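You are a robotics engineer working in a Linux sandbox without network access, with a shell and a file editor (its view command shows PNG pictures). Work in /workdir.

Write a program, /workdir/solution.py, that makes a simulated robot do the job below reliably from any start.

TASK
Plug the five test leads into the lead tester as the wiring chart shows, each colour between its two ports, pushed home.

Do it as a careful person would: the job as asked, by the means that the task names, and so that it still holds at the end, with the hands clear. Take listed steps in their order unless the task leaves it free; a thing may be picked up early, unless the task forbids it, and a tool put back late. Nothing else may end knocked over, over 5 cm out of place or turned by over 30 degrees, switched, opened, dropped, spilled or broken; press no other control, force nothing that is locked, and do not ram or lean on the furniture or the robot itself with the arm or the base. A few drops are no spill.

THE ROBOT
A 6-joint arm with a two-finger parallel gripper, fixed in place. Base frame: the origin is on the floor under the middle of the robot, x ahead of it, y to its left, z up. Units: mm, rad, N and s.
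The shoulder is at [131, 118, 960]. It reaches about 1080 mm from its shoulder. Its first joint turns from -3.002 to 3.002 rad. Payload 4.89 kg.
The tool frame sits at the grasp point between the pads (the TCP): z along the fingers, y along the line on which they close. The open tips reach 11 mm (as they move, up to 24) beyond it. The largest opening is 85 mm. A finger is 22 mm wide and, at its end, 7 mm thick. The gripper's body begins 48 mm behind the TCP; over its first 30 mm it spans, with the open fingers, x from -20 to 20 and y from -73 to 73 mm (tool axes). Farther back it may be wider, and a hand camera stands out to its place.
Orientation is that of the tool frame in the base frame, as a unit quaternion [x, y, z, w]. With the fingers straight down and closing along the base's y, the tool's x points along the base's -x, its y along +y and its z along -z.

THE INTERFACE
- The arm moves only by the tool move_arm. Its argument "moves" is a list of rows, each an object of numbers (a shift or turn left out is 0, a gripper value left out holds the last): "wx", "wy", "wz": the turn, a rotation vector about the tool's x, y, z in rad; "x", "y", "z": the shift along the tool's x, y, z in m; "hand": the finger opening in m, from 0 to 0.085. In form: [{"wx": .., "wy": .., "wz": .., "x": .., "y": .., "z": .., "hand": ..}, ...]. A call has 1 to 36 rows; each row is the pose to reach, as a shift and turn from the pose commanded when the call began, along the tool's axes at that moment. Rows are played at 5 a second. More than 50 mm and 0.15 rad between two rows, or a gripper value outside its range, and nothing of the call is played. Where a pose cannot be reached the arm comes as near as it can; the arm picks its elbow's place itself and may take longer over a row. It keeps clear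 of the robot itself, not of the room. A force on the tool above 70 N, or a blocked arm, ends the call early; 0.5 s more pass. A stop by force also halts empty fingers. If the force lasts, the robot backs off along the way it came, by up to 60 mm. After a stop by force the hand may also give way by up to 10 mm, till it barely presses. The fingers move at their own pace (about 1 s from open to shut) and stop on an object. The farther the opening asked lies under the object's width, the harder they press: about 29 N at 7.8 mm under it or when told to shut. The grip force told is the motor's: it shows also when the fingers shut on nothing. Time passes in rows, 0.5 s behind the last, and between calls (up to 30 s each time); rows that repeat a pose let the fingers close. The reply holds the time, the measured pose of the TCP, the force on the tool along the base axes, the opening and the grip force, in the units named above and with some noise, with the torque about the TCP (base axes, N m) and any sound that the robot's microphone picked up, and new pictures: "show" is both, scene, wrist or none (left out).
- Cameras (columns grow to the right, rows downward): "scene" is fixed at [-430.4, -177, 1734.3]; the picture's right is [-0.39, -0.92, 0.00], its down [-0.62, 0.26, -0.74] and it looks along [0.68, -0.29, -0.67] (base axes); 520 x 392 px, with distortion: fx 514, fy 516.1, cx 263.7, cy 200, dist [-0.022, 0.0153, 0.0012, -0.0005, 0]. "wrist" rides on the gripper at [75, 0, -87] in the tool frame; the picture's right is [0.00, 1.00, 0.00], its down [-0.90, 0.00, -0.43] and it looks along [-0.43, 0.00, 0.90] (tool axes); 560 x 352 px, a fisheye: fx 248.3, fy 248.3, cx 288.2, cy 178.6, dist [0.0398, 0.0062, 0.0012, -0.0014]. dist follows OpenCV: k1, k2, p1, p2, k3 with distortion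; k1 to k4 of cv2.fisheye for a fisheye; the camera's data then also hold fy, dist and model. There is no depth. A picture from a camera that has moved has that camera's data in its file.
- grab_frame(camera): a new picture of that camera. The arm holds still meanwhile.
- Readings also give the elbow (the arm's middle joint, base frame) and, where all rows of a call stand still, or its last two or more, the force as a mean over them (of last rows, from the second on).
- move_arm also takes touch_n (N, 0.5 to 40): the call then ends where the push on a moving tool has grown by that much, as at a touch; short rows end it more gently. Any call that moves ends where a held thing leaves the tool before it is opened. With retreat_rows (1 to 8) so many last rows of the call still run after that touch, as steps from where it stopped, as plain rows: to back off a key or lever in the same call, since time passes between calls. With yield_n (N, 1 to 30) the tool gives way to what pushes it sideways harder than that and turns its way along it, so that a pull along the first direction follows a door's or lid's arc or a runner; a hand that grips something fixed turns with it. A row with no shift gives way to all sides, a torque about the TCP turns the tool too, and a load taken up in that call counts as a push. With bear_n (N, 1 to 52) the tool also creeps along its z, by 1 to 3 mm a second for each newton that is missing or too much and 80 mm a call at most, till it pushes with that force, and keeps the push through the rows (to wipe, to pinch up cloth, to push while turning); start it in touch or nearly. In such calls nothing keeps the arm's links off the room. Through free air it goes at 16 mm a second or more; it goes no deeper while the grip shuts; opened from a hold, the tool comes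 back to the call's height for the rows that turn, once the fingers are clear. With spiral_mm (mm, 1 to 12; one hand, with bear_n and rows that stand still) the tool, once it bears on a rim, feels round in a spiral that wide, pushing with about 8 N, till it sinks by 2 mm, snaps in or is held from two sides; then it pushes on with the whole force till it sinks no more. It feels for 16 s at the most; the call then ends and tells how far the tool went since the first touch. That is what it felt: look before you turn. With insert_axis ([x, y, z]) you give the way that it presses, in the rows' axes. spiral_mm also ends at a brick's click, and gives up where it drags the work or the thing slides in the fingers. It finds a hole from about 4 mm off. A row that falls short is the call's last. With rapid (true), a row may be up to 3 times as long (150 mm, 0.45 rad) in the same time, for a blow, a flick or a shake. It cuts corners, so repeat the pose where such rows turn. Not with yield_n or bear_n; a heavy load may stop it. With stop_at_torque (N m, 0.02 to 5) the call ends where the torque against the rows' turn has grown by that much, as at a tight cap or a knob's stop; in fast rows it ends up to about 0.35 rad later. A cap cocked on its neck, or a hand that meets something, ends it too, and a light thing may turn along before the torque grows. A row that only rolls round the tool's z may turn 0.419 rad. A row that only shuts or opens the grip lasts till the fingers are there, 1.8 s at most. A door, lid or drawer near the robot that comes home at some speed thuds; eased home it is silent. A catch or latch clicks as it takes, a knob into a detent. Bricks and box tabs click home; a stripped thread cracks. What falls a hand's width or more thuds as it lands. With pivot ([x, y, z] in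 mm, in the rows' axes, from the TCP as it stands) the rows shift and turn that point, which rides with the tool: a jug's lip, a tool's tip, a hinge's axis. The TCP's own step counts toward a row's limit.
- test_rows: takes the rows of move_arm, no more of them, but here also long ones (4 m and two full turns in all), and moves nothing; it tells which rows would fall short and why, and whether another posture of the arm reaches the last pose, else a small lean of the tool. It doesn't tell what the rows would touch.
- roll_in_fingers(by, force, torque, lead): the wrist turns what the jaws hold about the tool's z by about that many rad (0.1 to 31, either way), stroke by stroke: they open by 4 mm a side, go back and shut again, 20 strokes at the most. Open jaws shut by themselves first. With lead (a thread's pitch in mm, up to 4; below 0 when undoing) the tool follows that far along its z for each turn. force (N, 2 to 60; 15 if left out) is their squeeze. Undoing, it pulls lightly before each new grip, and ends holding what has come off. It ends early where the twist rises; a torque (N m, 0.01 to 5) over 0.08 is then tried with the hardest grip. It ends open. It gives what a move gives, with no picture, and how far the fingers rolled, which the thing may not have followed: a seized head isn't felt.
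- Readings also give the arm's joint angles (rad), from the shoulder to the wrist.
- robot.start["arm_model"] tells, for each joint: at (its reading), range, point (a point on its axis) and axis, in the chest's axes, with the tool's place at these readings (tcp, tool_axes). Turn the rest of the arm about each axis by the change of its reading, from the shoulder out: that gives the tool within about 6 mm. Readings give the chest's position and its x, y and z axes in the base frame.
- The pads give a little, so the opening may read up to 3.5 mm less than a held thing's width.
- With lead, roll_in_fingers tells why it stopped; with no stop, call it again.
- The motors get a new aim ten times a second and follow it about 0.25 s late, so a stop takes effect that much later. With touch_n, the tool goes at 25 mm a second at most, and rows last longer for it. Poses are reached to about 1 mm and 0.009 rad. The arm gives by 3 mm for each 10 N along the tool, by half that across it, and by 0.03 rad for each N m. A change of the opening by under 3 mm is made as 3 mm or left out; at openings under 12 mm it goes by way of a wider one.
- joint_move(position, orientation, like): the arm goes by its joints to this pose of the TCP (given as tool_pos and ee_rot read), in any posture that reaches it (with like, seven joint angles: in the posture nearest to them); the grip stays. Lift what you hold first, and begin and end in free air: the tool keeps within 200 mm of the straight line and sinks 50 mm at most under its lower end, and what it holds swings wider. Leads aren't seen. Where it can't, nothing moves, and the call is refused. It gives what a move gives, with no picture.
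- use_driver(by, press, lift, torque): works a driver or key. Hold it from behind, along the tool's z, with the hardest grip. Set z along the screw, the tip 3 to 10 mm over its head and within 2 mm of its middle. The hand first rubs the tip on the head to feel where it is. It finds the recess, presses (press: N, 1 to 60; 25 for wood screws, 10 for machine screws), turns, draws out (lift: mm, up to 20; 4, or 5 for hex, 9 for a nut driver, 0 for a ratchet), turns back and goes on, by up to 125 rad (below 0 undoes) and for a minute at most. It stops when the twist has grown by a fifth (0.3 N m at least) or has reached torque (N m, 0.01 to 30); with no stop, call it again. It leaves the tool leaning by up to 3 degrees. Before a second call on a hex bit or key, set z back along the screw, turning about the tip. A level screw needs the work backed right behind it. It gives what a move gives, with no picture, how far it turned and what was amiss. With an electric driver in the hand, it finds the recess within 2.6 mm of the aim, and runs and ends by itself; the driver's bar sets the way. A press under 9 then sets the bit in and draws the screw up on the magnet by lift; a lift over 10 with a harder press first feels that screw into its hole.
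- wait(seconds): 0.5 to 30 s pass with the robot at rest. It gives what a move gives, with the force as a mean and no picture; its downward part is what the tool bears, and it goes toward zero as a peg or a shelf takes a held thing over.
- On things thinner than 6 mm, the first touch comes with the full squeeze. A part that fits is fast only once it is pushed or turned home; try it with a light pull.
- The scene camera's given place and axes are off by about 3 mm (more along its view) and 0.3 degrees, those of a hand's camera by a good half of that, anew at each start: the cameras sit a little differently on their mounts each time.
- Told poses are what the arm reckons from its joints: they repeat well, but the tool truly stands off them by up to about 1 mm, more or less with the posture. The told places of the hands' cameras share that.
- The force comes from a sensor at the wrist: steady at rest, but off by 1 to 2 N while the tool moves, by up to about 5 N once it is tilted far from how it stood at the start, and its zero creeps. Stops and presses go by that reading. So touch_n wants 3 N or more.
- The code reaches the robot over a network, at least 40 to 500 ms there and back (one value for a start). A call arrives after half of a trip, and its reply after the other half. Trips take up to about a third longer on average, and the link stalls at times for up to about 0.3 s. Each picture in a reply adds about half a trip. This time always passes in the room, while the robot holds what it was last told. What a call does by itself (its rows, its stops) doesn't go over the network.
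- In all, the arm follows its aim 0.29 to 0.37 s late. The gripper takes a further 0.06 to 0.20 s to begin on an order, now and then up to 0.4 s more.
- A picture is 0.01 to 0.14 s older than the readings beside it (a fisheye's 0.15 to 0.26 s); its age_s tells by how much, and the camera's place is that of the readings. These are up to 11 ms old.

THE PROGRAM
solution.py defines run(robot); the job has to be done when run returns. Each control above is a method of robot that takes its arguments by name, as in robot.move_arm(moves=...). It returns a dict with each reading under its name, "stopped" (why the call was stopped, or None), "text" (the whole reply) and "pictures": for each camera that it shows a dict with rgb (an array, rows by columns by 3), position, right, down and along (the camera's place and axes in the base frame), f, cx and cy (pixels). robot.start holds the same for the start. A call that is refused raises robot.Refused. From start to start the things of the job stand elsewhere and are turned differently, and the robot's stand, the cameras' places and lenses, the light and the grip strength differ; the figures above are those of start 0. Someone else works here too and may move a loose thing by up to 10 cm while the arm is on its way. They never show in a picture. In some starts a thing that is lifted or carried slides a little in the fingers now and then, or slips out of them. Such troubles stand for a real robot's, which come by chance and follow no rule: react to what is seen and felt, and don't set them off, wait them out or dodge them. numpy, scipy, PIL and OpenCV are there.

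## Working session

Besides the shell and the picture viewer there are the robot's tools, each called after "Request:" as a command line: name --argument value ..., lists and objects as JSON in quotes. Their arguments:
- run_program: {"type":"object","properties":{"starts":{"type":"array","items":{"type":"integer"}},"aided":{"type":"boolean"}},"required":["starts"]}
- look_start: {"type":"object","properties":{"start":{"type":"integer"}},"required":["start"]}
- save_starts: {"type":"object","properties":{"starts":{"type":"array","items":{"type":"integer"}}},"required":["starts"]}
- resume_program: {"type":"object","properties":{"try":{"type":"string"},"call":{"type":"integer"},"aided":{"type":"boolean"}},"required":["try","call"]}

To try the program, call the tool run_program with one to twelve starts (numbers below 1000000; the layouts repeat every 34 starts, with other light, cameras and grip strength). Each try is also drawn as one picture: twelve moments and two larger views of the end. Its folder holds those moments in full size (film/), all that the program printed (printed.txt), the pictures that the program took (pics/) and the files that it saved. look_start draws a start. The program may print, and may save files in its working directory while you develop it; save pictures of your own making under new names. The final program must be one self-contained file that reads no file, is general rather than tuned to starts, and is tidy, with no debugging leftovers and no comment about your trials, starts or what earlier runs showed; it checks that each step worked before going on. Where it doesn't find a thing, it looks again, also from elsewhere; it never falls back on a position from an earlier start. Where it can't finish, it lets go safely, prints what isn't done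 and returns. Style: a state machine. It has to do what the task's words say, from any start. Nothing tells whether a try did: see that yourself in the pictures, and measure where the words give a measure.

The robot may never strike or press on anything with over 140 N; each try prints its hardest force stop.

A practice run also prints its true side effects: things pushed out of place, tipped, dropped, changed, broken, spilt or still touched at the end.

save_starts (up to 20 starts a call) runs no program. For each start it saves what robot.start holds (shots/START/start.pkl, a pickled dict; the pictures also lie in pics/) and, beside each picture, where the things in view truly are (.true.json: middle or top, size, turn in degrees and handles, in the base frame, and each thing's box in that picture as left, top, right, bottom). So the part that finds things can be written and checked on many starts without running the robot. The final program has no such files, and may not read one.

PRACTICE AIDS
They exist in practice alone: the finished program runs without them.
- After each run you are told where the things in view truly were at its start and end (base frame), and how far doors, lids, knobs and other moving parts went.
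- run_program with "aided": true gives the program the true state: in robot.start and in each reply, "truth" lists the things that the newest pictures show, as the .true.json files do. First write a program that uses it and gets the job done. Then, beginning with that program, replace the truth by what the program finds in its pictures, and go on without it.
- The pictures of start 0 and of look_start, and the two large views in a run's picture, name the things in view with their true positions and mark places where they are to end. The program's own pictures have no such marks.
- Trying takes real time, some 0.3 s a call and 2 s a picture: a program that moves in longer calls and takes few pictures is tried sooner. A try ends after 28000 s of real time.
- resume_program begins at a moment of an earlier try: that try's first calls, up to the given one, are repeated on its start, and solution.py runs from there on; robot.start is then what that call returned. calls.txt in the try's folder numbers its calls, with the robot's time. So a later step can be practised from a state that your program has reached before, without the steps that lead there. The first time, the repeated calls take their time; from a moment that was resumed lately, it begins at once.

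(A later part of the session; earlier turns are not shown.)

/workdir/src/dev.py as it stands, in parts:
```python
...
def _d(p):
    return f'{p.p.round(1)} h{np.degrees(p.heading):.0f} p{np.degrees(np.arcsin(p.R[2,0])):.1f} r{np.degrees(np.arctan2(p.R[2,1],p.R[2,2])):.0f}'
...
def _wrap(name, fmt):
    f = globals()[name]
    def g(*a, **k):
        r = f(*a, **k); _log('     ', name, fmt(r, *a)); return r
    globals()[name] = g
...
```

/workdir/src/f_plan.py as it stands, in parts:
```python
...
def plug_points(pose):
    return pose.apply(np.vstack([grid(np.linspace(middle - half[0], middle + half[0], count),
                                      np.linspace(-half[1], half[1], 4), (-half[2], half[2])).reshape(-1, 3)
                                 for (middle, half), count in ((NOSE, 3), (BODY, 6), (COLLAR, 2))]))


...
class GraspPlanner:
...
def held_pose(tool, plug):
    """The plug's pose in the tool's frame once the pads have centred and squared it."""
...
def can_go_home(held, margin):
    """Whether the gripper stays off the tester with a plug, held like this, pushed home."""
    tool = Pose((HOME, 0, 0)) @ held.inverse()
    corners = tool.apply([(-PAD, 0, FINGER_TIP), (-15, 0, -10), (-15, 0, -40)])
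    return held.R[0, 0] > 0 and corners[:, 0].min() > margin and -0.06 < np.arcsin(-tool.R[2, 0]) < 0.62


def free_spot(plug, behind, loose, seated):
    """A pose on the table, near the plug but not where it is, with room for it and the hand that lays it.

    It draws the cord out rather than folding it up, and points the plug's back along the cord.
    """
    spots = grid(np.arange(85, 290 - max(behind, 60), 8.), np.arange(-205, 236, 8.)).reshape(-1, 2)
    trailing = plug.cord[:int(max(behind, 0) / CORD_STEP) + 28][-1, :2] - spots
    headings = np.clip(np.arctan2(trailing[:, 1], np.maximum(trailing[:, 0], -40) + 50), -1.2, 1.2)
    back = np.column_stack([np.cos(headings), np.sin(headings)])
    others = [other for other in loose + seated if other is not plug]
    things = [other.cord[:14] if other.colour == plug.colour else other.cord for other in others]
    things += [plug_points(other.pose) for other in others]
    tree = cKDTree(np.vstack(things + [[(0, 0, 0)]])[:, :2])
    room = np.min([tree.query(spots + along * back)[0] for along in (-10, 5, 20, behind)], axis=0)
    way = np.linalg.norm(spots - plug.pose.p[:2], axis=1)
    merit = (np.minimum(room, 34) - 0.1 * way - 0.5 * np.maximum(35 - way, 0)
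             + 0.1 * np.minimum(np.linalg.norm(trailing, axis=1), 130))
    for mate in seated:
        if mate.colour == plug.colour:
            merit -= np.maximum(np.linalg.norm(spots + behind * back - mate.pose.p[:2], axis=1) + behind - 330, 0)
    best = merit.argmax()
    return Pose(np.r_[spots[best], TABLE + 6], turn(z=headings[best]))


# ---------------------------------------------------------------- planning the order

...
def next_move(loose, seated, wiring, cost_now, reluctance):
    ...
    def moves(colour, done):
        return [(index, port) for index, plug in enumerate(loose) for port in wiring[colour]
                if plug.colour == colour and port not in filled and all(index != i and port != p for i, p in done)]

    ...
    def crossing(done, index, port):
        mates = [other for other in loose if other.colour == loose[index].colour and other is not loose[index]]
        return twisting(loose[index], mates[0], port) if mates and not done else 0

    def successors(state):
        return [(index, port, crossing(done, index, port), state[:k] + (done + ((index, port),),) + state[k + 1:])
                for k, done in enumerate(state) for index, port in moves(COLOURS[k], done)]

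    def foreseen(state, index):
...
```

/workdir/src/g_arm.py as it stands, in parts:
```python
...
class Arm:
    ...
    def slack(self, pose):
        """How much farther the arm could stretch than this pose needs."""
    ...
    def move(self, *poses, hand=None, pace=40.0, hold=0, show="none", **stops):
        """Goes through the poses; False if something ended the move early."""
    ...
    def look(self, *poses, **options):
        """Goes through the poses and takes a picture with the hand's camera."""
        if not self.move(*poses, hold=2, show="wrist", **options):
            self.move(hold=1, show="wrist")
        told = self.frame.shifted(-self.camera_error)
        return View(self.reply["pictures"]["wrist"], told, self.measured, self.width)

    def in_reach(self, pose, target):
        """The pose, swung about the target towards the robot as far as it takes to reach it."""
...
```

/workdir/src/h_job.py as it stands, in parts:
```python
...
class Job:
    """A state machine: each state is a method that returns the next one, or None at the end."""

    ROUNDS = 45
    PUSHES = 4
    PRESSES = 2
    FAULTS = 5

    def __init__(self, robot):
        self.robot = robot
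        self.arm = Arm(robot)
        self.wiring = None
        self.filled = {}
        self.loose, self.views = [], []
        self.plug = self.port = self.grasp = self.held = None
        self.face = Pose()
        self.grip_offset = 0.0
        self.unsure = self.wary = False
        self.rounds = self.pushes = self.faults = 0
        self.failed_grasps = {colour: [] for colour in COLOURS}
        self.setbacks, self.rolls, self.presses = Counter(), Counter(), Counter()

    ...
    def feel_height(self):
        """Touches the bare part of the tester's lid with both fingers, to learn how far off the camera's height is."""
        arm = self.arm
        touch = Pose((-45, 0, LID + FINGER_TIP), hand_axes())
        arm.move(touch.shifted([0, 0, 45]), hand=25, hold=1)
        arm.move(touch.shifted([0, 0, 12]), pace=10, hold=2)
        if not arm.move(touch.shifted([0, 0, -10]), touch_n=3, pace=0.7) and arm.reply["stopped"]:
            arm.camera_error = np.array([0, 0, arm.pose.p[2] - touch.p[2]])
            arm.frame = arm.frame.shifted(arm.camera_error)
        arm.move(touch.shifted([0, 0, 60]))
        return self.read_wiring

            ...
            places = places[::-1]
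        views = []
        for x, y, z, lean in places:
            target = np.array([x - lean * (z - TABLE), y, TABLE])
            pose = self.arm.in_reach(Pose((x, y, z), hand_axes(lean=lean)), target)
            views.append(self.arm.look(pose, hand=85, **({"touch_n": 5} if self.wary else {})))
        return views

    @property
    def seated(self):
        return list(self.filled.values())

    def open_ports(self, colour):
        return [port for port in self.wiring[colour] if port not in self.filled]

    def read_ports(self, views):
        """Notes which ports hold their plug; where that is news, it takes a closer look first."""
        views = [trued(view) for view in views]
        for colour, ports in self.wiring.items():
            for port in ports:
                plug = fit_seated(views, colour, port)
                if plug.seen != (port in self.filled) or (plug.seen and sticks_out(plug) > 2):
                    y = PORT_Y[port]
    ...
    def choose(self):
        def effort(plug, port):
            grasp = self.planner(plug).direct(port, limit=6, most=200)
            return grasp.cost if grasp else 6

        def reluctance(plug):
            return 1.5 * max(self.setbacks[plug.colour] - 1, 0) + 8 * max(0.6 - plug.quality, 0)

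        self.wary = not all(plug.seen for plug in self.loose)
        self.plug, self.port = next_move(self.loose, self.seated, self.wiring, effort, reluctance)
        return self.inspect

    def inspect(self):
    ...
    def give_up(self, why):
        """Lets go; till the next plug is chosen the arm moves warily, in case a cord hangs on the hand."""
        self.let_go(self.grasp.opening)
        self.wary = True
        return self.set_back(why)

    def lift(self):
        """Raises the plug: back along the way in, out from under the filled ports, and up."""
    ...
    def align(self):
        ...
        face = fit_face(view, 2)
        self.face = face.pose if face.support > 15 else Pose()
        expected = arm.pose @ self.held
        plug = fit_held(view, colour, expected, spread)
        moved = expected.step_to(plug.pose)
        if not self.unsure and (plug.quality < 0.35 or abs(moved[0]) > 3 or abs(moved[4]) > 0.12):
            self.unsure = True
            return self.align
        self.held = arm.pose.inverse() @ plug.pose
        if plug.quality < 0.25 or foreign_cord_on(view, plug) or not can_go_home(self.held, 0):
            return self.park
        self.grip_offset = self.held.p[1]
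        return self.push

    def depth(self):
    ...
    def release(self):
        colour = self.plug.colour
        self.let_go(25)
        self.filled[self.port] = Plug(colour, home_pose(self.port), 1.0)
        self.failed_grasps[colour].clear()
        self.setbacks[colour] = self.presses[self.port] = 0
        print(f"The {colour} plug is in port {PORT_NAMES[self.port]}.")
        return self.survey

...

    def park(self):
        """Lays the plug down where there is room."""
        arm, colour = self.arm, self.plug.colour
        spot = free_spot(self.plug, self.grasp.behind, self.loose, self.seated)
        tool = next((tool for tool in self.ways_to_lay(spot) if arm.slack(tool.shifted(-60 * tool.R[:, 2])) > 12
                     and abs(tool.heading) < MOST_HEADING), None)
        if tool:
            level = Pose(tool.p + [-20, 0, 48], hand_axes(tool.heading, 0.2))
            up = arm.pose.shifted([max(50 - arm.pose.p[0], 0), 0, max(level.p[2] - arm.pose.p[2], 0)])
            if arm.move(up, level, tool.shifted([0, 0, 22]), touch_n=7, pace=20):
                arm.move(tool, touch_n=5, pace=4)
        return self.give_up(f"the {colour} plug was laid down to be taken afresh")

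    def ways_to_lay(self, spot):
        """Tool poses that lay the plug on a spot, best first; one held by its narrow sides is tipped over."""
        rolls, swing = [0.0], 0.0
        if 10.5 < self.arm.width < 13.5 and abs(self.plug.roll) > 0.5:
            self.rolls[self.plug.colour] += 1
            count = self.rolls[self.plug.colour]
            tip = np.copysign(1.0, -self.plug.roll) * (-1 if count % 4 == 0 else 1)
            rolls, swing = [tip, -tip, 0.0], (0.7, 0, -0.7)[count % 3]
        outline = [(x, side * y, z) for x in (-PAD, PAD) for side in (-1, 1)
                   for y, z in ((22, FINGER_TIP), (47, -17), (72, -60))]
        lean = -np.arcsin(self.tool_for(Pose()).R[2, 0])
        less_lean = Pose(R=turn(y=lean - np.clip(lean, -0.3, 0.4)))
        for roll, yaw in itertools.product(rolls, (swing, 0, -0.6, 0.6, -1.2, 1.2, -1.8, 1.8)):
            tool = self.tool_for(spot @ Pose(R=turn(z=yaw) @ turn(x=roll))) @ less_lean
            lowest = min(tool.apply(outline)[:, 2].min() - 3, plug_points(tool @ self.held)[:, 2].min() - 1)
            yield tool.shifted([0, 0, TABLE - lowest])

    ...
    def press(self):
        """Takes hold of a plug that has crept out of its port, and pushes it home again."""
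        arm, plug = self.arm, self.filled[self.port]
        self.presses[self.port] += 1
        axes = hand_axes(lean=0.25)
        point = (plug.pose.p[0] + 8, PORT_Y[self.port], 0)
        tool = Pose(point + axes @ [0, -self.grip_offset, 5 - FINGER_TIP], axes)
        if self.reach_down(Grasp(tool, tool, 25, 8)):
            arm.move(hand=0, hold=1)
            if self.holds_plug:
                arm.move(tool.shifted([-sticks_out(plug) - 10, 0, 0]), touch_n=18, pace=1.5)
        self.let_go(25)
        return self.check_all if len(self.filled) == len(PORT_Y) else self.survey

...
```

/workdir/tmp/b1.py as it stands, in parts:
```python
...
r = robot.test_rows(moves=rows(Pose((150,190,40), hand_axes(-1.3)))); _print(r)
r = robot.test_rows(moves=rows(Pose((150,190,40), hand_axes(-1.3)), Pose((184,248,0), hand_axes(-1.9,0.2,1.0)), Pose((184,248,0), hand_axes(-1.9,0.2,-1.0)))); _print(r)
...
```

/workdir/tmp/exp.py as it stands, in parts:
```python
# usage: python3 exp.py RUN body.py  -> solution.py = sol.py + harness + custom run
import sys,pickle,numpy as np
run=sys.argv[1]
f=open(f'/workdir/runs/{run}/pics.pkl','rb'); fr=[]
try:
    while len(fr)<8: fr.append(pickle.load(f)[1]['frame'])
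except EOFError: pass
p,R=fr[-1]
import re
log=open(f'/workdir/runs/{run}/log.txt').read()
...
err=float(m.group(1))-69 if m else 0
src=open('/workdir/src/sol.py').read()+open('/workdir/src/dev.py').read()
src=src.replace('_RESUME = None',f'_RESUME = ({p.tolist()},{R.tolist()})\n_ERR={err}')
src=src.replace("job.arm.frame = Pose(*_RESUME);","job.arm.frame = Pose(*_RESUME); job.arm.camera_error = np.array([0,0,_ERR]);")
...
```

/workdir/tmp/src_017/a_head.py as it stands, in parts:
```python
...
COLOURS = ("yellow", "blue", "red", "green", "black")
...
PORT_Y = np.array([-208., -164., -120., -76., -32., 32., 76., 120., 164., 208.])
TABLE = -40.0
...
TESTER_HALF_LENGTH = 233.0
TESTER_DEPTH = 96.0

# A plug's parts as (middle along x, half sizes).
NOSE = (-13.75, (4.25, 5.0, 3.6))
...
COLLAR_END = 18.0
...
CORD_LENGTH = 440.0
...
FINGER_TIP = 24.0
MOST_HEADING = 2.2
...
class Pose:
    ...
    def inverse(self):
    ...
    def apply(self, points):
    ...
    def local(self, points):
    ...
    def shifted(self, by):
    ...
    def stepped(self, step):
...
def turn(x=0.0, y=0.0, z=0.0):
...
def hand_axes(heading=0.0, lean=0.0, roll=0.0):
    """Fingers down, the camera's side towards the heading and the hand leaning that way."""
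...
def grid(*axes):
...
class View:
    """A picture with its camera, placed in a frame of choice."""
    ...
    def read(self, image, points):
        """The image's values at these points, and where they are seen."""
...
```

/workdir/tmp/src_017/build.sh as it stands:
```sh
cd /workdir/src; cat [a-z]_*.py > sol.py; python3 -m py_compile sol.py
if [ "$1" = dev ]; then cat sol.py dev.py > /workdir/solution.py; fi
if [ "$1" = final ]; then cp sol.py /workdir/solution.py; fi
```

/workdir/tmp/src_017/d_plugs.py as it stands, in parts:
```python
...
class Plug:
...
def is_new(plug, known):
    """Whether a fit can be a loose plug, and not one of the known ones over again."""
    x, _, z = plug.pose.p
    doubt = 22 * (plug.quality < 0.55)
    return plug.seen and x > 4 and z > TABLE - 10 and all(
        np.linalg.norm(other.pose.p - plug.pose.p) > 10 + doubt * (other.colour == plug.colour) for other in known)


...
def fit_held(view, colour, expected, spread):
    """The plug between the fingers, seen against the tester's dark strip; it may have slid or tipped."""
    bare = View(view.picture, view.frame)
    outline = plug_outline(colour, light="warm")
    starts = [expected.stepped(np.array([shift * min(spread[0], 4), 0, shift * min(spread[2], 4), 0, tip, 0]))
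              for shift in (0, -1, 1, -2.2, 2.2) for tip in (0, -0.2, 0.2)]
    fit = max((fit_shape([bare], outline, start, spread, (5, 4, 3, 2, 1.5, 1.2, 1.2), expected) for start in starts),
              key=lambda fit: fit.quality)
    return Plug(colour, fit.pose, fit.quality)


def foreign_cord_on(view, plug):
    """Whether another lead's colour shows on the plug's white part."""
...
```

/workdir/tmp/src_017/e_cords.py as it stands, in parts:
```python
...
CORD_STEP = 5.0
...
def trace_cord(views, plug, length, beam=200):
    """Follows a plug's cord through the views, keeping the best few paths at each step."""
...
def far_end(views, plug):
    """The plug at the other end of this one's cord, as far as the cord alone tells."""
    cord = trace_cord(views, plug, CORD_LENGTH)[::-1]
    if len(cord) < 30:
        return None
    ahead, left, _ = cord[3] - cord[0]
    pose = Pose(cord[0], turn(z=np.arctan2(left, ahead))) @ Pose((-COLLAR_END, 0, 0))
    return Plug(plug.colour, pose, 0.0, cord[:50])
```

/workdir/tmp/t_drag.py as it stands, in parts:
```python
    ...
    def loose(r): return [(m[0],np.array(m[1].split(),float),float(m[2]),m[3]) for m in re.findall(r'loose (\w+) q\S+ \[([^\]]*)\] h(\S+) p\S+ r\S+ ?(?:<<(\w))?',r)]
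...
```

```bash
cd /workdir/tmp; cat b1.py; cut -c1-150 ../runs/030_start1049/log.txt | tail -30; grep -n "^== " ../runs/027_start1020/log.txt | grep -A1 survey | grep survey | awk '{printf "%s ", $NF}'; echo; for r in 027_start1049 027_start1028 027_start1041 011_start3 015_start13 015_start5 017_start18; do echo -n "$r: "; grep "^== survey" ../runs/$r/log.txt | head -26 | awk '{printf "r%d=%s ", NR, $NF}' | tr -d ')'; echo; done
```

```text
def rows(*poses):
    return [dict(zip(("x","y","z","wx","wy","wz"), (arm.aim.step_to(arm.frame @ p)/[1e3,1e3,1e3,1,1,1]).tolist())) for p in poses]
r = robot.test_rows(moves=rows(Pose((150,190,40), hand_axes(-1.3)))); _print(r)
r = robot.test_rows(moves=rows(Pose((150,190,40), hand_axes(-1.3)), Pose((184,248,0), hand_axes(-1.9,0.2,1.0)), Pose((184,248,0), hand_axes(-1.9,0.2,-1.0)))); _print(r)
r = robot.test_rows(moves=rows(Pose((150,190,40), hand_axes(-1.3)), Pose((-584,248,0), hand_axes(-1.9,0.2,1.0)))); _print(r)
9) 28) 44) 63) 110) 126) 147) 163) 180) 205) 224) 238) 268) 284) 295) 308) 322) 336) 367) 
027_start1049: r1=9 r2=25 r3=41 r4=57 r5=73 r6=89 r7=107 r8=118 r9=132 r10=148 r11=164 r12=180 r13=194 r14=211 r15=226 r16=240 r17=253 r18=267 r19=281 r20=299 r21=313 r22=327 r23=340 r24=354 r25=368 r26=381 
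027_start1028: r1=9 r2=25 r3=41 r4=57 r5=73 r6=89 r7=105 r8=121 r9=139 r10=161 r11=180 r12=194 r13=211 r14=235 
027_start1041: r1=9 r2=25 r3=41 r4=57 r5=75 r6=94 r7=110 r8=126 r9=145 r10=161 r11=175 r12=189 r13=203 r14=219 r15=235 
011_start3: r1=3 r2=19 r3=35 r4=51 r5=67 r6=83 r7=99 r8=117 r9=133 r10=149 r11=166 r12=175 r13=189 r14=209 r15=225 r16=234 r17=243 r18=258 r19=276 r20=293 r21=309 r22=323 r23=337 r24=351 r25=365 r26=379 
015_start13: r1=3 r2=19 r3=35 r4=51 r5=70 r6=86 r7=102 r8=118 r9=134 r10=150 r11=167 r12=181 r13=201 r14=219 r15=239 r16=251 r17=260 r18=277 r19=287 r20=301 r21=337 
015_start5: r1=3 r2=19 r3=35 r4=51 r5=67 r6=79 r7=97 r8=116 r9=132 r10=149 r11=165 r12=179 r13=197 r14=212 r15=226 r16=243 
017_start18: r1=7 r2=23 r3=39 r4=55 r5=71 r6=87 r7=103 r8=120 r9=144 r10=156 r11=214 r12=231 r13=245 r14=267 r15=290 cut: ../runs/030_start1049/log.txt: No such file or directory
```

View /workdir/start0/pics/000_scene.png

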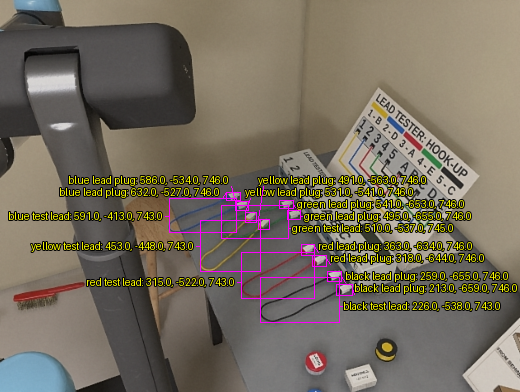

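```bash
cd /workdir/tmp; cut -c1-130 ../runs/029_start1049/log.txt | tail -22; sed -n '/^def run(robot):/,$p' ../runs/029_start1049/solution.py | tail -32
```

```text
   #7 t780.7 [231.1 151.2 -10.6] F [1.  0.1 0.8] w 26.6 0.0  
   #8 t785.3 [230.9 151.2  86.5] F [0.5 0.3 0.1] w 26.6 0.0  
   #9 t789.4 [244.6 204.8  54.4] F [ 0.6 -1.1  1.3] w 85.1 0.1 PIC 1 
   #10 t791.1 [175.1 150.5  87.1] F [ 0.7 -0.4  0.3] w 85.1 0.1 PIC 2 
   #11 t792.8 [245.1  95.4  54.9] F [ 0.5 -0.7  0.7] w 85.1 0.0 PIC 3 
   #12 t795.0 [139.7  79.7 170.2] F [ 1.1 -0.6  0.7] w 85.1 0.1 PIC 4 
   #13 t799.5 [236.9 147.8  16.5] F [ 0.5 -0.1  0.2] w 27.8 0.1  
   #14 t801.9 [236.4 147.7 -14.2] F [0.6 0.1 0.5] w 27.8 0.1  
   #15 t803.5 [236.4 147.7 -14.1] F [0.9 0.1 0.8] w 18.9 31.5  
   #16 t806.4 [236.9 148.   35.8] F [0.4 0.3 0.2] w 18.9 32.0  
   #17 t810.1 [200.4 100.2  60. ] F [0.7 0.1 0.1] w 19.2 31.6  
   #18 t815.2 [178.6  -8.   59.9] F [ 0.9  0.  -0.3] w 19.2 31.6  
   #19 t820.3 [ 156.9 -115.7   59.7] F [1.  0.7 0.1] w 19.2 31.7  
   #20 t822.4 [ 150.5 -149.5   59.6] F [0.5 0.7 0.1] w 19.2 31.8  
   #21 t825.5 [ 170.6 -119.    10.7] F [0.1 0.2 0.7] w 19.2 31.9  
   #22 t827.6 [ 170.4 -119.3  -13.9] F [1.  0.  1.7] w 19.2 32.0  
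   #23 t828.9 [ 170.4 -119.3  -13.9] F [ 0.6 -0.2  0.8] w 27.8 0.1  
   #24 t833.7 [ 170.4 -118.9   87.3] F [ 0.9  0.1 -0.4] w 27.8 0.1  
   #25 t836.8 [185.2 -64.2  55.1] F [ 0.4 -0.9  0.7] w 85.1 0.0 PIC 5 
   #26 t838.5 [ 115.6 -118.9   86.9] F [0.9 0.2 0. ] w 85.1 0.0 PIC 6 
   #27 t840.2 [ 185.8 -174.6   55.3] F [ 0.4 -0.7  0.8] w 85.1 0.1 PIC 7 
   #28 t843.2 [140.1  80.  169.8] F [ 0.9 -0.3  0.2] w 85.1 0.0 PIC 8 
    _print('; '.join(_TROUBLES)[-700:])
    _print(*(f'{k} {count[k]}' for k in ('survey', 'take', 'align', 'push', 'park', 'press')), f'pics {spy.k} cpu {_time.process_time()-t0:.0f}')

def run(robot):
    spy = _Spy(robot); job = Job(spy); spy.job = job; arm = job.arm
    arm.frame = Pose(*_RESUME); arm.camera_error = np.array([0,0,_ERR])
    job.wiring = dict(yellow=(0, 6), blue=(1, 8), red=(2, 5), green=(3, 9), black=(4, 7))
    def see(tag, x=145, y=200):
        views = job.look_from([(x+15, y-55, 55, 0.2), (x-55, y, 87, 0), (x+15, y+55, 55, 0.2)])
        ps = find_plugs(views, {'green': 1}, [Plug('green', home_pose(9), 1)])
        _print(tag, *(f'{p.quality:.2f} {_d(p.pose)}' for p in ps))
        arm.look(Pose((140,80,170), hand_axes(lean=0.1)))
        return ps[0]
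    def take(p):
        t = Pose(np.r_[p.pose.apply([4,0,0])[:2], TABLE+2+FINGER_TIP], hand_axes(p.pose.heading))
        arm.move(t.shifted([0,0,90]), t.shifted([0,0,30]), hand=27, hold=2); arm.move(t, touch_n=6, pace=4); arm.move(hand=0, hold=1)
        arm.move(t.shifted([0,0,50]), touch_n=6, pace=5)
    def lay(x, y, h, roll):
        t = Pose((x, y, TABLE + 1.5 + FINGER_TIP*np.cos(roll) + 21*abs(np.sin(roll))), hand_axes(h, 0, roll))
        arm.move(t.shifted([0,0,25]), touch_n=7, pace=15); arm.move(t, touch_n=5, pace=4)
        job.let_go(27)
        return see(f'laid {x} {y} {h} {roll}', x, y)
    h = arm.pose.heading
    arm.move(Pose((150,190,40), hand_axes(-1.3)), touch_n=4, pace=10)
    arm.move(Pose((250,190,60), hand_axes(-2.1)), Pose((440,190,60), hand_axes(-2.1)), touch_n=4, pace=5)
    _print('taut at', arm.pose.p)
    p = lay(230, 150, -1.9, 0)
    take(p)
    arm.move(Pose((200,100,60), hand_axes(0)), touch_n=4, pace=10)
    arm.move(Pose((150,-150,60), hand_axes(1.0)), touch_n=4, pace=5)
    _print('taut at', arm.pose.p)
    p = lay(arm.pose.p[0]+20, arm.pose.p[1]+30, 1.2, 0)
```

```bash
cd /workdir; cp -r src tmp/src_027; cd src; python3 - <<'EOF'
import re
def sub(path, old, new):
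    s=open(path).read(); assert s.count(old)==1,(path,old[:60],s.count(old)); open(path,'w').write(s.replace(old,new))

# ---- camera error
sub('g_arm.py','''        told = self.frame.shifted(-self.camera_error)
        return View(self.reply["pictures"]["wrist"], told, self.measured, self.width)
''','''        picture = self.reply["pictures"]["wrist"]
        picture = dict(picture, position=picture["position"] + self.camera_error)
        return View(picture, self.frame, self.measured, self.width)

    def correct_camera(self, shift):
        """Things truly stand this far from where the hand's camera showed them, and so does the frame."""
        self.camera_error = self.camera_error + self.frame.R @ shift
        self.frame = self.frame @ Pose(shift)
''')
sub('h_job.py','''            arm.camera_error = np.array([0, 0, arm.pose.p[2] - touch.p[2]])
            arm.frame = arm.frame.shifted(arm.camera_error)
''','''            arm.correct_camera([0, 0, arm.pose.p[2] - touch.p[2]])
''')
sub('h_job.py','''        self.held = arm.pose.inverse() @ plug.pose
        if plug.quality < 0.25 or foreign_cord_on(view, plug) or not can_go_home(self.held, 0):
            return self.park
        self.grip_offset = self.held.p[1]
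        return self.push
''','''        if plug.quality > 0.45:
            # The pads centre the plug, so what shows to the side of them is the camera's error.
            arm.correct_camera(-arm.pose.local(plug.pose.p)[1] * arm.pose.R[:, 1])
        self.held = arm.pose.inverse() @ plug.pose
        if plug.quality < 0.25 or foreign_cord_on(view, plug) or not can_go_home(self.held, 0):
            return self.park
        return self.push
''')
sub('h_job.py','''        self.grip_offset = 0.0
''','')
sub('h_job.py','''[0, -self.grip_offset, 5 - FINGER_TIP]''','''[0, 0, 5 - FINGER_TIP]''')
sub('d_plugs.py','''    starts = [expected.stepped(np.array([shift * min(spread[0], 4), 0, shift * min(spread[2], 4), 0, tip, 0]))
              for shift in (0, -1, 1, -2.2, 2.2) for tip in (0, -0.2, 0.2)]
''','''    starts = [expected.stepped(np.array([shift * min(spread[0], 4), aside, shift * min(spread[2], 4), 0, tip, 0]))
              for shift, aside, tip in itertools.product((0, -1, 1, -2.2, 2.2), (0, -2.7, 2.7), (0, -0.2, 0.2))]
''')

# ---- weak fits among the clutter
sub('d_plugs.py','''    x, _, z = plug.pose.p
    doubt = 22 * (plug.quality < 0.55)
    return plug.seen and x > 4 and z > TABLE - 10 and all(
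        np.linalg.norm(other.pose.p - plug.pose.p) > 10 + doubt * (other.colour == plug.colour) for other in known)
''','''    x, y, z = plug.pose.p
    doubtful = plug.quality < 0.55
    if not plug.seen or x < 4 or z < TABLE - 10 or (doubtful and np.hypot(x, y) > 330):
        return False
    return all(np.linalg.norm(other.pose.p - plug.pose.p) > (32 if doubtful and other.colour == plug.colour else 10)
               for other in known)
''')
sub('d_plugs.py','''    @property
    def roll(self):''','''    @property
    def hangs(self):
        """Whether it is known only by a cord that runs off the table's end."""
        return not self.seen and self.cord[0, 1] < TABLE_END + 25

    @property
    def roll(self):''')
sub('a_head.py','''TESTER_DEPTH = 96.0
''','''TESTER_DEPTH = 96.0
TABLE_END = -TESTER_HALF_LENGTH - 40
''')
sub('e_cords.py','''    """The plug at the other end of this one's cord, as far as the cord alone tells."""
    cord = trace_cord(views, plug, CORD_LENGTH)[::-1]
    if len(cord) < 30:
        return None
    ahead, left, _ = cord[3] - cord[0]
    pose = Pose(cord[0], turn(z=np.arctan2(left, ahead))) @ Pose((-COLLAR_END, 0, 0))
    return Plug(plug.colour, pose, 0.0, cord[:50])
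''','''    """The plug at the other end of this one's cord, as far as the cord alone tells and the table goes."""
    cord = trace_cord(views, plug, CORD_LENGTH)
    cord = cord[np.minimum.accumulate(cord[:, 1]) > TABLE_END][::-1]
    if len(cord) < 14:
        return None
    ahead, left, _ = cord[3] - cord[0]
    pose = Pose(cord[0], turn(z=np.arctan2(left, ahead))) @ Pose((-COLLAR_END, 0, 0))
    end = Plug(plug.colour, pose, 0.0, cord)
    return end if end.hangs or len(cord) >= 30 else None
''')

# ---- order
sub('f_plan.py','''    def successors(state):
        return [(index, port, crossing(done, index, port), state[:k] + (done + ((index, port),),) + state[k + 1:])
                for k, done in enumerate(state) for index, port in moves(COLOURS[k], done)]
''','''    @cache
    def peril(colour, done):
        """What it costs to leave a lead half done where other cords may sweep its loose plug off the table."""
        waiting = moves(colour, done)
        return np.interp(loose[waiting[0][0]].pose.p[1] - TABLE_END, (45, 105), (3, 0)) if len(waiting) == 1 else 0

    def successors(state):
        perils = [peril(colour, done) for colour, done in zip(COLOURS, state)]
        return [(index, port, crossing(done, index, port) + sum(perils) - perils[k],
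                 state[:k] + (done + ((index, port),),) + state[k + 1:])
                for k, done in enumerate(state) for index, port in moves(COLOURS[k], done)]
''')

# ---- free spot
s=open('f_plan.py').read()
a=s.index('def free_spot('); b=s.index('# ---------------------------------------------------------------- planning the order')
s=s[:a]+'''def free_spot(plug, port, behind, loose, seated, earlier):
    """A pose on the table with room for the plug and the hand that lays it, away from where it lay earlier.

    It draws the cord out, since slack loops stand up and roll the plug onto its side.
    Held far back on its cord, the plug is dragged there and trails behind the hand.
    """
    spots = grid(np.arange(85, 260, 8.), np.arange(-205, 236, 8.)).reshape(-1, 2)
    way = spots - plug.pose.p[:2]
    mate = next((other for other in seated if other.colour == plug.colour), None)
    source = mate.pose.apply([80, 0, 0]) if mate else plug.cord[:int(max(behind, 0) / CORD_STEP) + 28][-1]
    trailing = source[:2] - spots
    if behind > 60:
        headings = np.arctan2(way[:, 1], way[:, 0])
    else:
        headings = np.clip(np.arctan2(trailing[:, 1], np.maximum(trailing[:, 0], -40) + 50), -1.4, 1.4)
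    back = np.column_stack([np.cos(headings), np.sin(headings)])
    hands = spots + behind * back

    others = [other for other in loose + seated if other is not plug]
    things = [other.cord[:14] if other.colour == plug.colour else other.cord for other in others]
    things += [plug_points(other.pose) for other in others]
    tree = cKDTree(np.vstack(things + [[(0, 0, 0)]])[:, :2])
    room = np.min([tree.query(spots + along * back)[0] for along in (-10, 5, 20)], axis=0)
    merit = (np.interp(room, (0, 22, 34), (0, 40, 52)) + np.minimum(tree.query(hands)[0], 20)
             - 0.1 * np.linalg.norm(way, axis=1) - 0.08 * np.abs(spots[:, 1] - PORT_Y[port])
             - 60 * np.maximum(np.abs(headings) - 1.5, 0)
             - np.linalg.norm(hands - np.clip(hands, (85, -230), (330, 260)), axis=1))
    for place in earlier:
        merit -= 20 * np.exp(-np.sum((spots - place[:2]) ** 2, axis=1) / 40 ** 2)
    if mate:
        drawn = np.linalg.norm(hands - mate.pose.apply([COLLAR_END, 0, 0])[:2], axis=1) + behind - COLLAR_END
        merit += np.interp(drawn, (0, 310, 340, 540), (0, 85, 85, -315))
    else:
        merit += 0.15 * np.minimum(np.linalg.norm(trailing, axis=1), 130)
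    best = merit.argmax()
    return Pose(np.r_[spots[best], TABLE + 6], turn(z=headings[best]))


'''+s[b:]
open('f_plan.py','w').write(s)

sub('h_job.py','ROUNDS = 45','ROUNDS = 60')
sub('h_job.py','''        self.failed_grasps = {colour: [] for colour in COLOURS}
''','''        self.parked = None
        self.failed_grasps = {colour: [] for colour in COLOURS}
        self.places_left = {colour: [] for colour in COLOURS}
''')
sub('h_job.py','''            return 1.5 * max(self.setbacks[plug.colour] - 1, 0) + 8 * max(0.6 - plug.quality, 0)
''','''            return (1.5 * max(self.setbacks[plug.colour] - 1, 0) + 8 * max(0.6 - plug.quality, 0)
                    - 3 * (plug.colour == self.parked))
''')
sub('h_job.py','''self.wiring, effort, reluctance)
''','''self.wiring, effort, reluctance)
        self.parked = None
''')
sub('h_job.py','''        arm.move(hand=0, hold=1)
        narrowest, widest = (1.5, 5.5) if grasp.on_cord else (8, 17)
        if not narrowest < arm.width < widest:
            return self.give_up("the fingers shut on something else")
        self.held = held_pose(arm.pose, grasp.plug)
        self.unsure = abs(self.plug.roll) > 0.2
        self.pushes = 0
        if not self.lift():
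            return self.give_up("the plug was caught or slipped on its way up")
        return self.carry''','''        arm.move(hand=0, hold=1)
        self.held = held_pose(arm.pose, grasp.plug)
        self.pushes = 0
        rolled = abs(self.plug.roll) > 0.2
        wedged = not grasp.on_cord and arm.width > 16 and plug_points(self.plug.pose)[:, 0].min() < 5
        self.unsure = rolled or wedged
        if wedged:
            arm.move(arm.pose.shifted([10, 0, 0]), touch_n=6, pace=3, hold=2)
        narrowest, widest = (1.5, 5.5) if grasp.on_cord else (8, 20.5 if rolled else 17)
        if not narrowest < arm.width < widest:
            return self.give_up("the fingers shut on something else")
        if not self.lift():
            return self.give_up("the plug was caught or slipped on its way up")
        if self.plug.hangs:
            return self.haul
        return self.carry''')
sub('h_job.py','''        self.failed_grasps[colour].clear()
''','''        self.failed_grasps[colour].clear()
        self.places_left[colour].clear()
''')
s=open('h_job.py').read()
a=s.index('    def park(self):'); b=s.index('    def ways_to_lay(')
s=s[:a]+'''    def haul(self):
        """Draws a cord that hangs over the table's end back, as far as the seated plug at its other end allows."""
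        arm, cord = self.arm, self.plug.cord
        free = CORD_STEP * len(cord) + COLLAR_END - self.grasp.behind
        end = Pose(cord[-1] + [0.4 * free, 0.8 * free, 45], arm.pose.R)
        if arm.move(Pose(np.r_[arm.pose.p[:2], end.p[2]], end.R), end, touch_n=5, pace=10):
            arm.move(end.shifted([0, 0, -35]), touch_n=4, pace=5)
        return self.give_up(f"the {self.plug.colour} lead hung over the table's end")

    def park(self):
        """Lays the plug down where there is room."""
        arm, colour = self.arm, self.plug.colour
        self.parked = colour
        self.places_left[colour].append(self.plug.pose.p)
        spot = free_spot(self.plug, self.port, self.grasp.behind, self.loose, self.seated, self.places_left[colour])
        tool = next(filter(self.can_lay, self.ways_to_lay(spot)), None)
        if tool:
            level = Pose(tool.p + [0, 0, 48] - 15 * spot.R[:, 0], hand_axes(tool.heading, 0.2))
            up = arm.pose.shifted([max(50 - arm.pose.p[0], 0), 0, max(level.p[2] - arm.pose.p[2], 0)])
            if arm.move(up, arm.in_reach(level, spot.p), tool.shifted([0, 0, 22]), touch_n=7, pace=20):
                arm.move(tool, touch_n=5, pace=4)
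        return self.give_up(f"the {colour} plug was laid down to be taken afresh")

    def can_lay(self, tool):
        """Whether the arm reaches this pose, with its wrist well out from the tester."""
        return (self.arm.slack(tool.shifted(-60 * tool.R[:, 2])) > 12 and abs(tool.heading) < MOST_HEADING
                and tool.apply([0, 0, -180])[0] > 30 + 60 * abs(tool.R[2, 1]))

'''+s[b:]
open('h_job.py','w').write(s)
EOF
python3 - <<'EOF'
s=open('/workdir/src/dev.py').read()
s=s.replace("_RESUME = None","_wrap('free_spot', lambda r, *a: _d(r))\n_wrap('far_end', lambda r, *a: r and f'{_d(r.pose)} n{len(r.cord)} hangs {r.hangs}')\n_RESUME = None")
open('/workdir/src/dev.py','w').write(s)
EOF
sh build.sh; cd ../tmp; python3 exp.py 027_start1051
```

```text
-0.4000000000000057
```

Request:
resume_program --try "027_start1051" --call 155

```text
start 1051: the program ran to its end; ended at 769 s after 108 calls; force stops 0; side effects: none; picture: runs/031_start1051/film.png
truly, at the start (base frame, mm): yellow test lead middle [537.0, -451.0, 745.0]; yellow lead plug middle [587.0, -562.0, 746.0], turned -167.0 degrees; yellow lead plug middle [543.0, -573.0, 746.0], turned -166.0 degrees; blue test lead middle [639.0, -351.0, 742.0]; blue lead plug middle [675.0, -467.0, 746.0], turned -174.0 degrees; blue lead plug middle [629.0, -472.0, 746.0], turned -174.0 degrees; red test lead middle [403.0, -385.0, 743.0]; red lead plug middle [432.0, -504.0, 746.0], turned -177.0 degrees; red lead plug middle [386.0, -506.0, 746.0], turned -177.0 degrees; green test lead middle [512.0, -487.0, 743.0]; green lead plug middle [477.0, -604.0, 746.0], turned 152.0 degrees; green lead plug middle [437.0, -582.0, 746.0], turned 152.0 degrees; black test lead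 middle [257.0, -470.0, 743.0]; black lead plug middle [283.0, -589.0, 746.0], turned -179.0 degrees; black lead plug middle [237.0, -590.0, 746.0], turned -179.0 degrees; red lock tub middle [110.0, -452.0, 751.0], turned 180.0 degrees
truly, at the end (base frame, mm): yellow test lead middle [535.0, -540.0, 764.0]; yellow lead plug middle [683.0, -623.0, 780.0], turned -180.0 degrees; yellow lead plug middle [399.0, -623.0, 780.0], turned 180.0 degrees; blue test lead middle [480.0, -553.0, 777.0]; blue lead plug middle [311.0, -622.0, 780.0], turned 180.0 degrees; blue lead plug middle [639.0, -622.0, 780.0], turned 179.0 degrees; red test lead middle [511.0, -510.0, 758.0]; red lead plug middle [595.0, -623.0, 780.0], turned -180.0 degrees; red lead plug middle [443.0, -623.0, 780.0], turned 180.0 degrees; green test lead middle [414.0, -529.0, 761.0]; green lead plug middle [551.0, -623.0, 780.0], turned -180.0 degrees; green lead plug middle [267.0, -623.0, 780.0], turned 180.0 degrees; black test lead middle [429.0, -521.0, 761.0]; black lead plug middle [355.0, -623.0, 780.0], turned 180.0 degrees; black lead plug middle [507.0, -622.0, 780.0], turned 180.0 degrees; wiring chart middle [428.0, -847.0, 873.0], turned 175.0 degrees
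blue plug is not where it was seen; blue lead hung over table's end; All five leads are plugged in.
survey 4 take 2 align 1 push 1 park 0 press 1 pics 69 cpu 17
```

```bash
cd /workdir/tmp; grep -v "PIC" ../runs/031_start1051/log.txt | cut -c1-140 | sed 's/  */ /g'; grep "plug blue" ../runs/031_start1051/log.txt
```

```text
== survey (call 0)
 fit_tester q0.48 n80 [-0.1 -0.35 0.05 -0.04 -0.01 -0.1 ]
 fit_tester q0.48 n80 [-0.1 -0.35 0.05 -0.04 -0.01 -0.1 ]
 fit_tester q0.45 n41 [ 0.07 0.79 -0.32 0.01 0.01 0.02]
 fit_tester q0.45 n73 [-0.42 0.81 0.92 -0. -0.01 -0.06]
 fit_tester q0.47 n85 [ 0.01 -0.4 -0.18 -0.03 0.01 -0.09]
 fit_tester q0.45 n67 [-0.63 -0.79 -0.32 -0.01 -0. -0. ]
 fit_tester q0.42 n61 [-0.2 -0.98 -1.22 -0.03 0.01 -0.09]
 fit_tester q0.50 n95 [-0.18 0.15 0.4 -0.05 -0.01 -0.04]
 fit_tester q0.48 n90 [-0.9 0.05 -0.29 -0.01 -0.02 -0.07]
 fit_tester q0.47 n83 [-0.46 0.39 0.92 0. -0.02 -0.05]
 fit_tester q0.49 n93 [ 0.17 -0.53 0.14 -0.06 0.01 -0.06]
 fit_tester q0.48 n81 [-0.57 -1.27 -0.71 -0.01 -0.02 -0.02]
 fit_tester q0.43 n69 [-0.07 -0.27 -0.32 -0.05 -0.01 -0.1 ]
 fit_tester q0.48 n84 [-0.05 -0.57 -0.05 -0.02 0. -0.05]
 fit_tester q0.48 n89 [-0.49 -0.38 -0.71 -0.01 -0.02 0. ]
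 fit_tester q0.49 n93 [-0.15 -0.22 0.24 -0.06 -0.01 -0.01]
 fit_tester q0.49 n93 [-0.22 0.2 0.06 -0.04 -0.01 -0.05]
 fit_tester q0.46 n88 [-0.68 -0.01 -0.76 -0. -0.02 -0.03]
 fit_tester q0.47 n90 [-0.12 0.28 0.32 -0.02 -0.02 -0.04]
 fit_tester q0.48 n92 [-0.36 0.16 0.14 -0.06 -0.01 -0.06]
 fit_tester q0.47 n90 [-0.78 0.44 -0.8 -0.03 -0.01 0.01]
 fit_tester q0.50 n95 [-0.06 -0.63 0.42 -0.07 -0. -0.08]
 fit_tester q0.46 n77 [-0.58 0.51 0.58 0. -0.01 -0.08]
 fit_tester q0.48 n66 [-0.95 0.77 0.58 0. -0. -0.04]
 fit_tester q0.48 n60 [-1.01 0.73 0.92 -0.02 0. -0.08]
 fit_tester q0.48 n91 [-0.34 0.27 0.13 -0.07 -0. -0.07]
 fit_tester q0.46 n89 [-1.04 0.28 -1.29 -0.02 -0.01 -0.04]
 fit_tester q0.49 n94 [ 0.17 -0.12 0.23 -0.04 0.01 -0.04]
 fit_tester q0.50 n96 [-0.47 0.32 0.15 -0.02 -0.01 -0.06]
 fit_tester q0.51 n88 [-1.24 -0.09 -0.19 -0.01 -0.01 -0.07]
 fit_tester q0.46 n77 [-0.76 0.45 0.64 0. -0.01 -0.06]
 #31 t516.6 [ 25. 169.8 90. ] F [-0.5 -0.5 -0.2] w 0.0 19.3 
 #35 t525.9 [ 249.3 -140. 149.8] F [-0.8 0.1 -0.5] w 0.0 20.0 
 ports 1:-0.4/0.83 2:-0.0/0.78 3:-0.2/0.82 4:-0.2/0.72 5:-0.2/0.78 A:-0.3/0.84 B:-0.6/0.79 C:-0.5/0.78 E:-0.6/0.81
== choose (call 37)
 loose blue q0.49 [ 13.4 109. 5.7] h98 p-29.9 r-11 <<D
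== inspect (call 37)
>> Trying again: the blue plug is not where it was seen
== survey (call 40)
 fit_tester q0.45 n75 [-0.45 0.85 0.65 -0.02 -0.01 -0.09]
 fit_tester q0.45 n75 [-0.45 0.85 0.65 -0.02 -0.01 -0.09]
 fit_tester q0.46 n44 [ 0.03 0.47 -0.45 -0.01 0. -0.02]
 fit_tester q0.45 n72 [-0.24 -0.52 0.04 -0.04 -0. -0.1 ]
 #44 t547.7 [ 85.4 -110.3 149.8] F [-0.3 0.3 -0.6] w 0.0 13.8 
 #48 t556.6 [249.5 139.7 150.5] F [-0.2 -0.5 -0.6] w 0.0 18.4 
 #51 t564.5 [ 80.9 -286.1 133.6] F [ 0.2 -0.3 -0.2] w 0.0 20.6 
 far_end [ 157.1 -285.5 -30.2] h122 p0.0 r0 n35 hangs True
 ports 1:0.1/0.70 2:0.2/0.76 3:0.3/0.80 4:0.3/0.75 5:0.2/0.74 A:-0.2/0.77 B:0.0/0.75 C:-0.2/0.77 E:-0.5/0.76
== choose (call 53)
 loose blue q0.00 [ 157.1 -285.5 -30.2] h122 p0.0 r0 <<D
== inspect (call 53)
== take (call 56)
 #57 t610.5 [ 139.3 -257.4 40.6] F [-0.7 -0.3 -0.3] w 16.8 0.1 
 #58 t614.1 [ 139.2 -257.6 -13.9] F [-0.7 0.3 -0.2] w 16.8 0.1 
 #59 t615.6 [ 139.2 -257.6 -14. ] F [-0.7 0.2 -0.2] w 2.7 25.2 
 #60 t618.4 [ 139. -257.7 20.5] F [-0.6 0.5 -1.5] w 2.7 24.8 
== haul (call 60)
 #61 t627.6 [100.4 -74. 44.9] F [-0.2 -0.6 -0.4] w 2.7 24.7 
 #62 t629.7 [ 94.5 -48.9 44.1] F [-0.6 -3.7 -2.1] w 2.7 24.8 stopped in row 4: TOUCH; the commanded pose now li
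 #63 t631.5 [ 94.4 -49.6 44.3] F [-0.3 -0.9 -0.9] w 16.8 0.0 
 #64 t634.4 [ 95.1 -50. 90. ] F [-1.1 -1.6 -1.8] w 17.1 0.8 stopped in row 7: TOUCH; the commanded pose now li
 #65 t637.3 [ 82.1 -56.8 59.6] F [-0.3 0.4 -0.4] w 45.3 0.1 
 #66 t639.8 [ 94.1 -48.4 95.1] F [-0.4 0.1 -0.8] w 45.3 0.0 
>> Trying again: the blue lead hung over the table's end
== survey (call 66)
 fit_tester q0.44 n73 [-0.3 -0.47 -0.34 -0.03 0.01 -0.06]
 fit_tester q0.44 n73 [-0.3 -0.47 -0.34 -0.03 0.01 -0.06]
 fit_tester q0.42 n41 [-0.02 0.34 -0.19 -0.02 -0. -0.03]
 fit_tester q0.44 n72 [-0.38 0.35 0.67 -0.04 -0. -0.1 ]
 ports 1:-0.1/0.81 2:1.1/0.59 3:0.1/0.74 4:-0.1/0.80 5:-0.3/0.75 A:-0.2/0.79 B:-0.2/0.80 C:-0.3/0.75 E:-0.7/0.73
== choose (call 69)
 loose blue q0.78 [ 93.1 -272.8 -31.2] h72 p-0.1 r20 <<D
== inspect (call 69)
== take (call 72)
 #73 t674.2 [ 112.3 -251.6 44. ] F [-0.3 0.3 -0.9] w 27.3 0.0 
 #74 t677.9 [ 100.3 -261. -10.5] F [-0. 0.3 -0.5] w 27.3 0.0 
 #75 t679.5 [ 100.3 -261. -10.3] F [-0.1 0.4 0. ] w 15.9 25.2 
 #76 t682.2 [ 106.1 -257. 23.5] F [-0.7 -0. -1.8] w 15.9 24.7 
== carry (call 76)
 #77 t699.9 [ 85.3 106.7 82.2] F [-0.5 -0.4 -0.2] w 15.9 24.5 
 #78 t702.9 [ 83. 164. 82.2] F [-0.6 -0.3 -1.2] w 15.9 25.3 
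== align (call 78)
 #79 t706.3 [ 53.2 150.2 26.3] F [-0.3 0.2 -0. ] w 15.9 25.1 
 #80 t710.9 [ 28.5 149.8 26.1] F [ 0.5 -0.1 -0.7] w 15.9 24.7 stopped in row 20: TOUCH; the commanded pose now l
 fit_tester q0.37 n33 [-0.77 0.04 0.09 -0.03 -0.01 -0.13]
 fit_held q0.39 moved [-0.04 -1.64 0.68 0.19 -1.77 -0.32]
 held [-5.2 1.6 23.3] h0 p-14.5 r0 depth -20.1 
== push (call 81)
 #82 t714.7 [ 32.8 165.7 21.7] F [-0.2 0.2 -0.6] w 15.9 24.9 
 #83 t717.4 [ 26.9 165.7 21.4] F [ 1.2 -0.2 -1. ] w 15.3 24.8 stopped in row 11: TOUCH; the commanded pose now l
 #84 t719.3 [ 26.6 165.6 21.2] F [25.8 2.3 4.3] w 15.3 24.8 
 #85 t720.7 [ 24.9 165.8 18.8] F [16.2 1.8 1.6] w 15.3 24.9 
 #86 t722.4 [ 17.4 165.8 22.4] F [12.1 0.9 -2.1] w 14.7 24.7 heard: snap 
 #87 t723.8 [ 18.6 165.9 20.8] F [13.3 0.1 0.4] w 14.7 24.6 
 #88 t725.1 [ 19.1 165.8 20.4] F [ 0.4 0.2 -3.6] w 14.7 24.3 
 held [-5.2 1.6 23.3] h0 p-14.5 r0 depth 9.9 
== release (call 88)
 #89 t726.6 [ 19.1 166. 21.4] F [-0.1 0.4 -1.1] w 25.2 0.0 
 #90 t730.1 [ 32.2 166.8 87.8] F [-0.2 0.5 -1. ] w 25.2 0.1 
>> The blue plug is in port D.
== survey (call 90)
 fit_tester q0.41 n68 [-0.45 0.69 0.81 -0.04 0.01 -0.13]
 fit_tester q0.41 n68 [-0.45 0.69 0.81 -0.04 0.01 -0.13]
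 fit_tester q0.45 n40 [-0.01 0.34 0.09 -0. -0.01 -0. ]
 fit_tester q0.40 n66 [-0.2 -0.38 -0.03 -0.04 -0.01 -0.07]
 ports 1:-0.2/0.81 2:1.4/0.76 3:0.1/0.76 4:-0.1/0.76 5:-0.2/0.68 A:-0.3/0.80 B:-0.0/0.76 C:-0.2/0.74 D:0.3/0.82 E:-0.4/0.76
== check_all (call 93)
 fit_tester q0.41 n71 [ 0.14 -0.65 -0.02 -0.03 -0.01 -0.04]
 fit_tester q0.45 n86 [-0.43 -0.08 -0.16 -0.03 0. 0. ]
 fit_tester q0.46 n88 [-0.63 -0.25 0.25 -0.01 -0.02 -0.05]
 fit_tester q0.45 n71 [-0.55 0.42 0.34 -0.01 -0.01 -0.07]
 ports 1:0.0/0.79 2:1.6/0.76 3:-0.1/0.77 4:-0.1/0.78 5:-0.2/0.71 A:-0.3/0.82 B:-0.3/0.78 C:-0.3/0.76 D:-0.1/0.74 E:-0.3/0.71
== press (call 97)
 #98 t747.5 [ 33.9 -164.3 59.4] F [-0.4 0.1 -0.1] w 25.2 0.1 
 #99 t750.5 [ 23.5 -164.3 19.1] F [-0.4 0.4 0.1] w 25.2 0.1 
 #100 t752.0 [ 23.4 -162.8 18.3] F [ 0.6 3.3 -0.1] w 15.3 25.1 
 #101 t754.1 [ 21.5 -162.7 18.5] F [ 2.4 4. -0.1] w 15.3 25.0 stopped in row 8: TOUCH; the commanded pose now li
 #102 t756.1 [ 21.6 -162.6 18.5] F [-0.4 0.3 -0.6] w 25.2 0.1 
 #103 t759.6 [ 33.6 -163.9 86.6] F [-0.3 0.4 -0.8] w 25.2 0.1 
== check_all (call 103)
 fit_tester q0.43 n74 [-0.2 -0.47 0.11 -0.02 0. -0.03]
 fit_tester q0.45 n85 [-0.4 -0.02 0.16 -0.05 -0.01 0.02]
 fit_tester q0.45 n85 [-0.42 0.03 0.16 -0.02 -0.02 -0.05]
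 fit_tester q0.45 n73 [-0.73 0.37 0.58 -0.01 -0. -0.07]
 ports 1:0.0/0.78 2:0.2/0.80 3:-0.0/0.78 4:-0.2/0.77 5:-0.3/0.73 A:-0.4/0.80 B:-0.4/0.77 C:-0.4/0.75 D:-0.2/0.73 E:-0.5/0.73
== finish (call 107)
 #108 t769.2 [130.5 0.2 199. ] F [-0.4 0.9 -0.8] w 85.2 0.1 
== report (call 108)
>> All five leads are plugged in.
      plug blue >D q0.00 [ 157.1 -285.5  -30.2] h122 p0.0 r0 | cost 1.8 behind 33 open 17 entry None tool [ 139.4 -257.6  -13.7] h-55 p0.0 r0 PIC 51
      plug blue >D q0.74 [  93.3 -272.4  -32.3] h72 p-0.3 r20 | cost 0.0 behind 7.5 open 27 entry None tool [ 100.4 -261.4  -10.1] h74 p-12.7 r9 PIC 57
```

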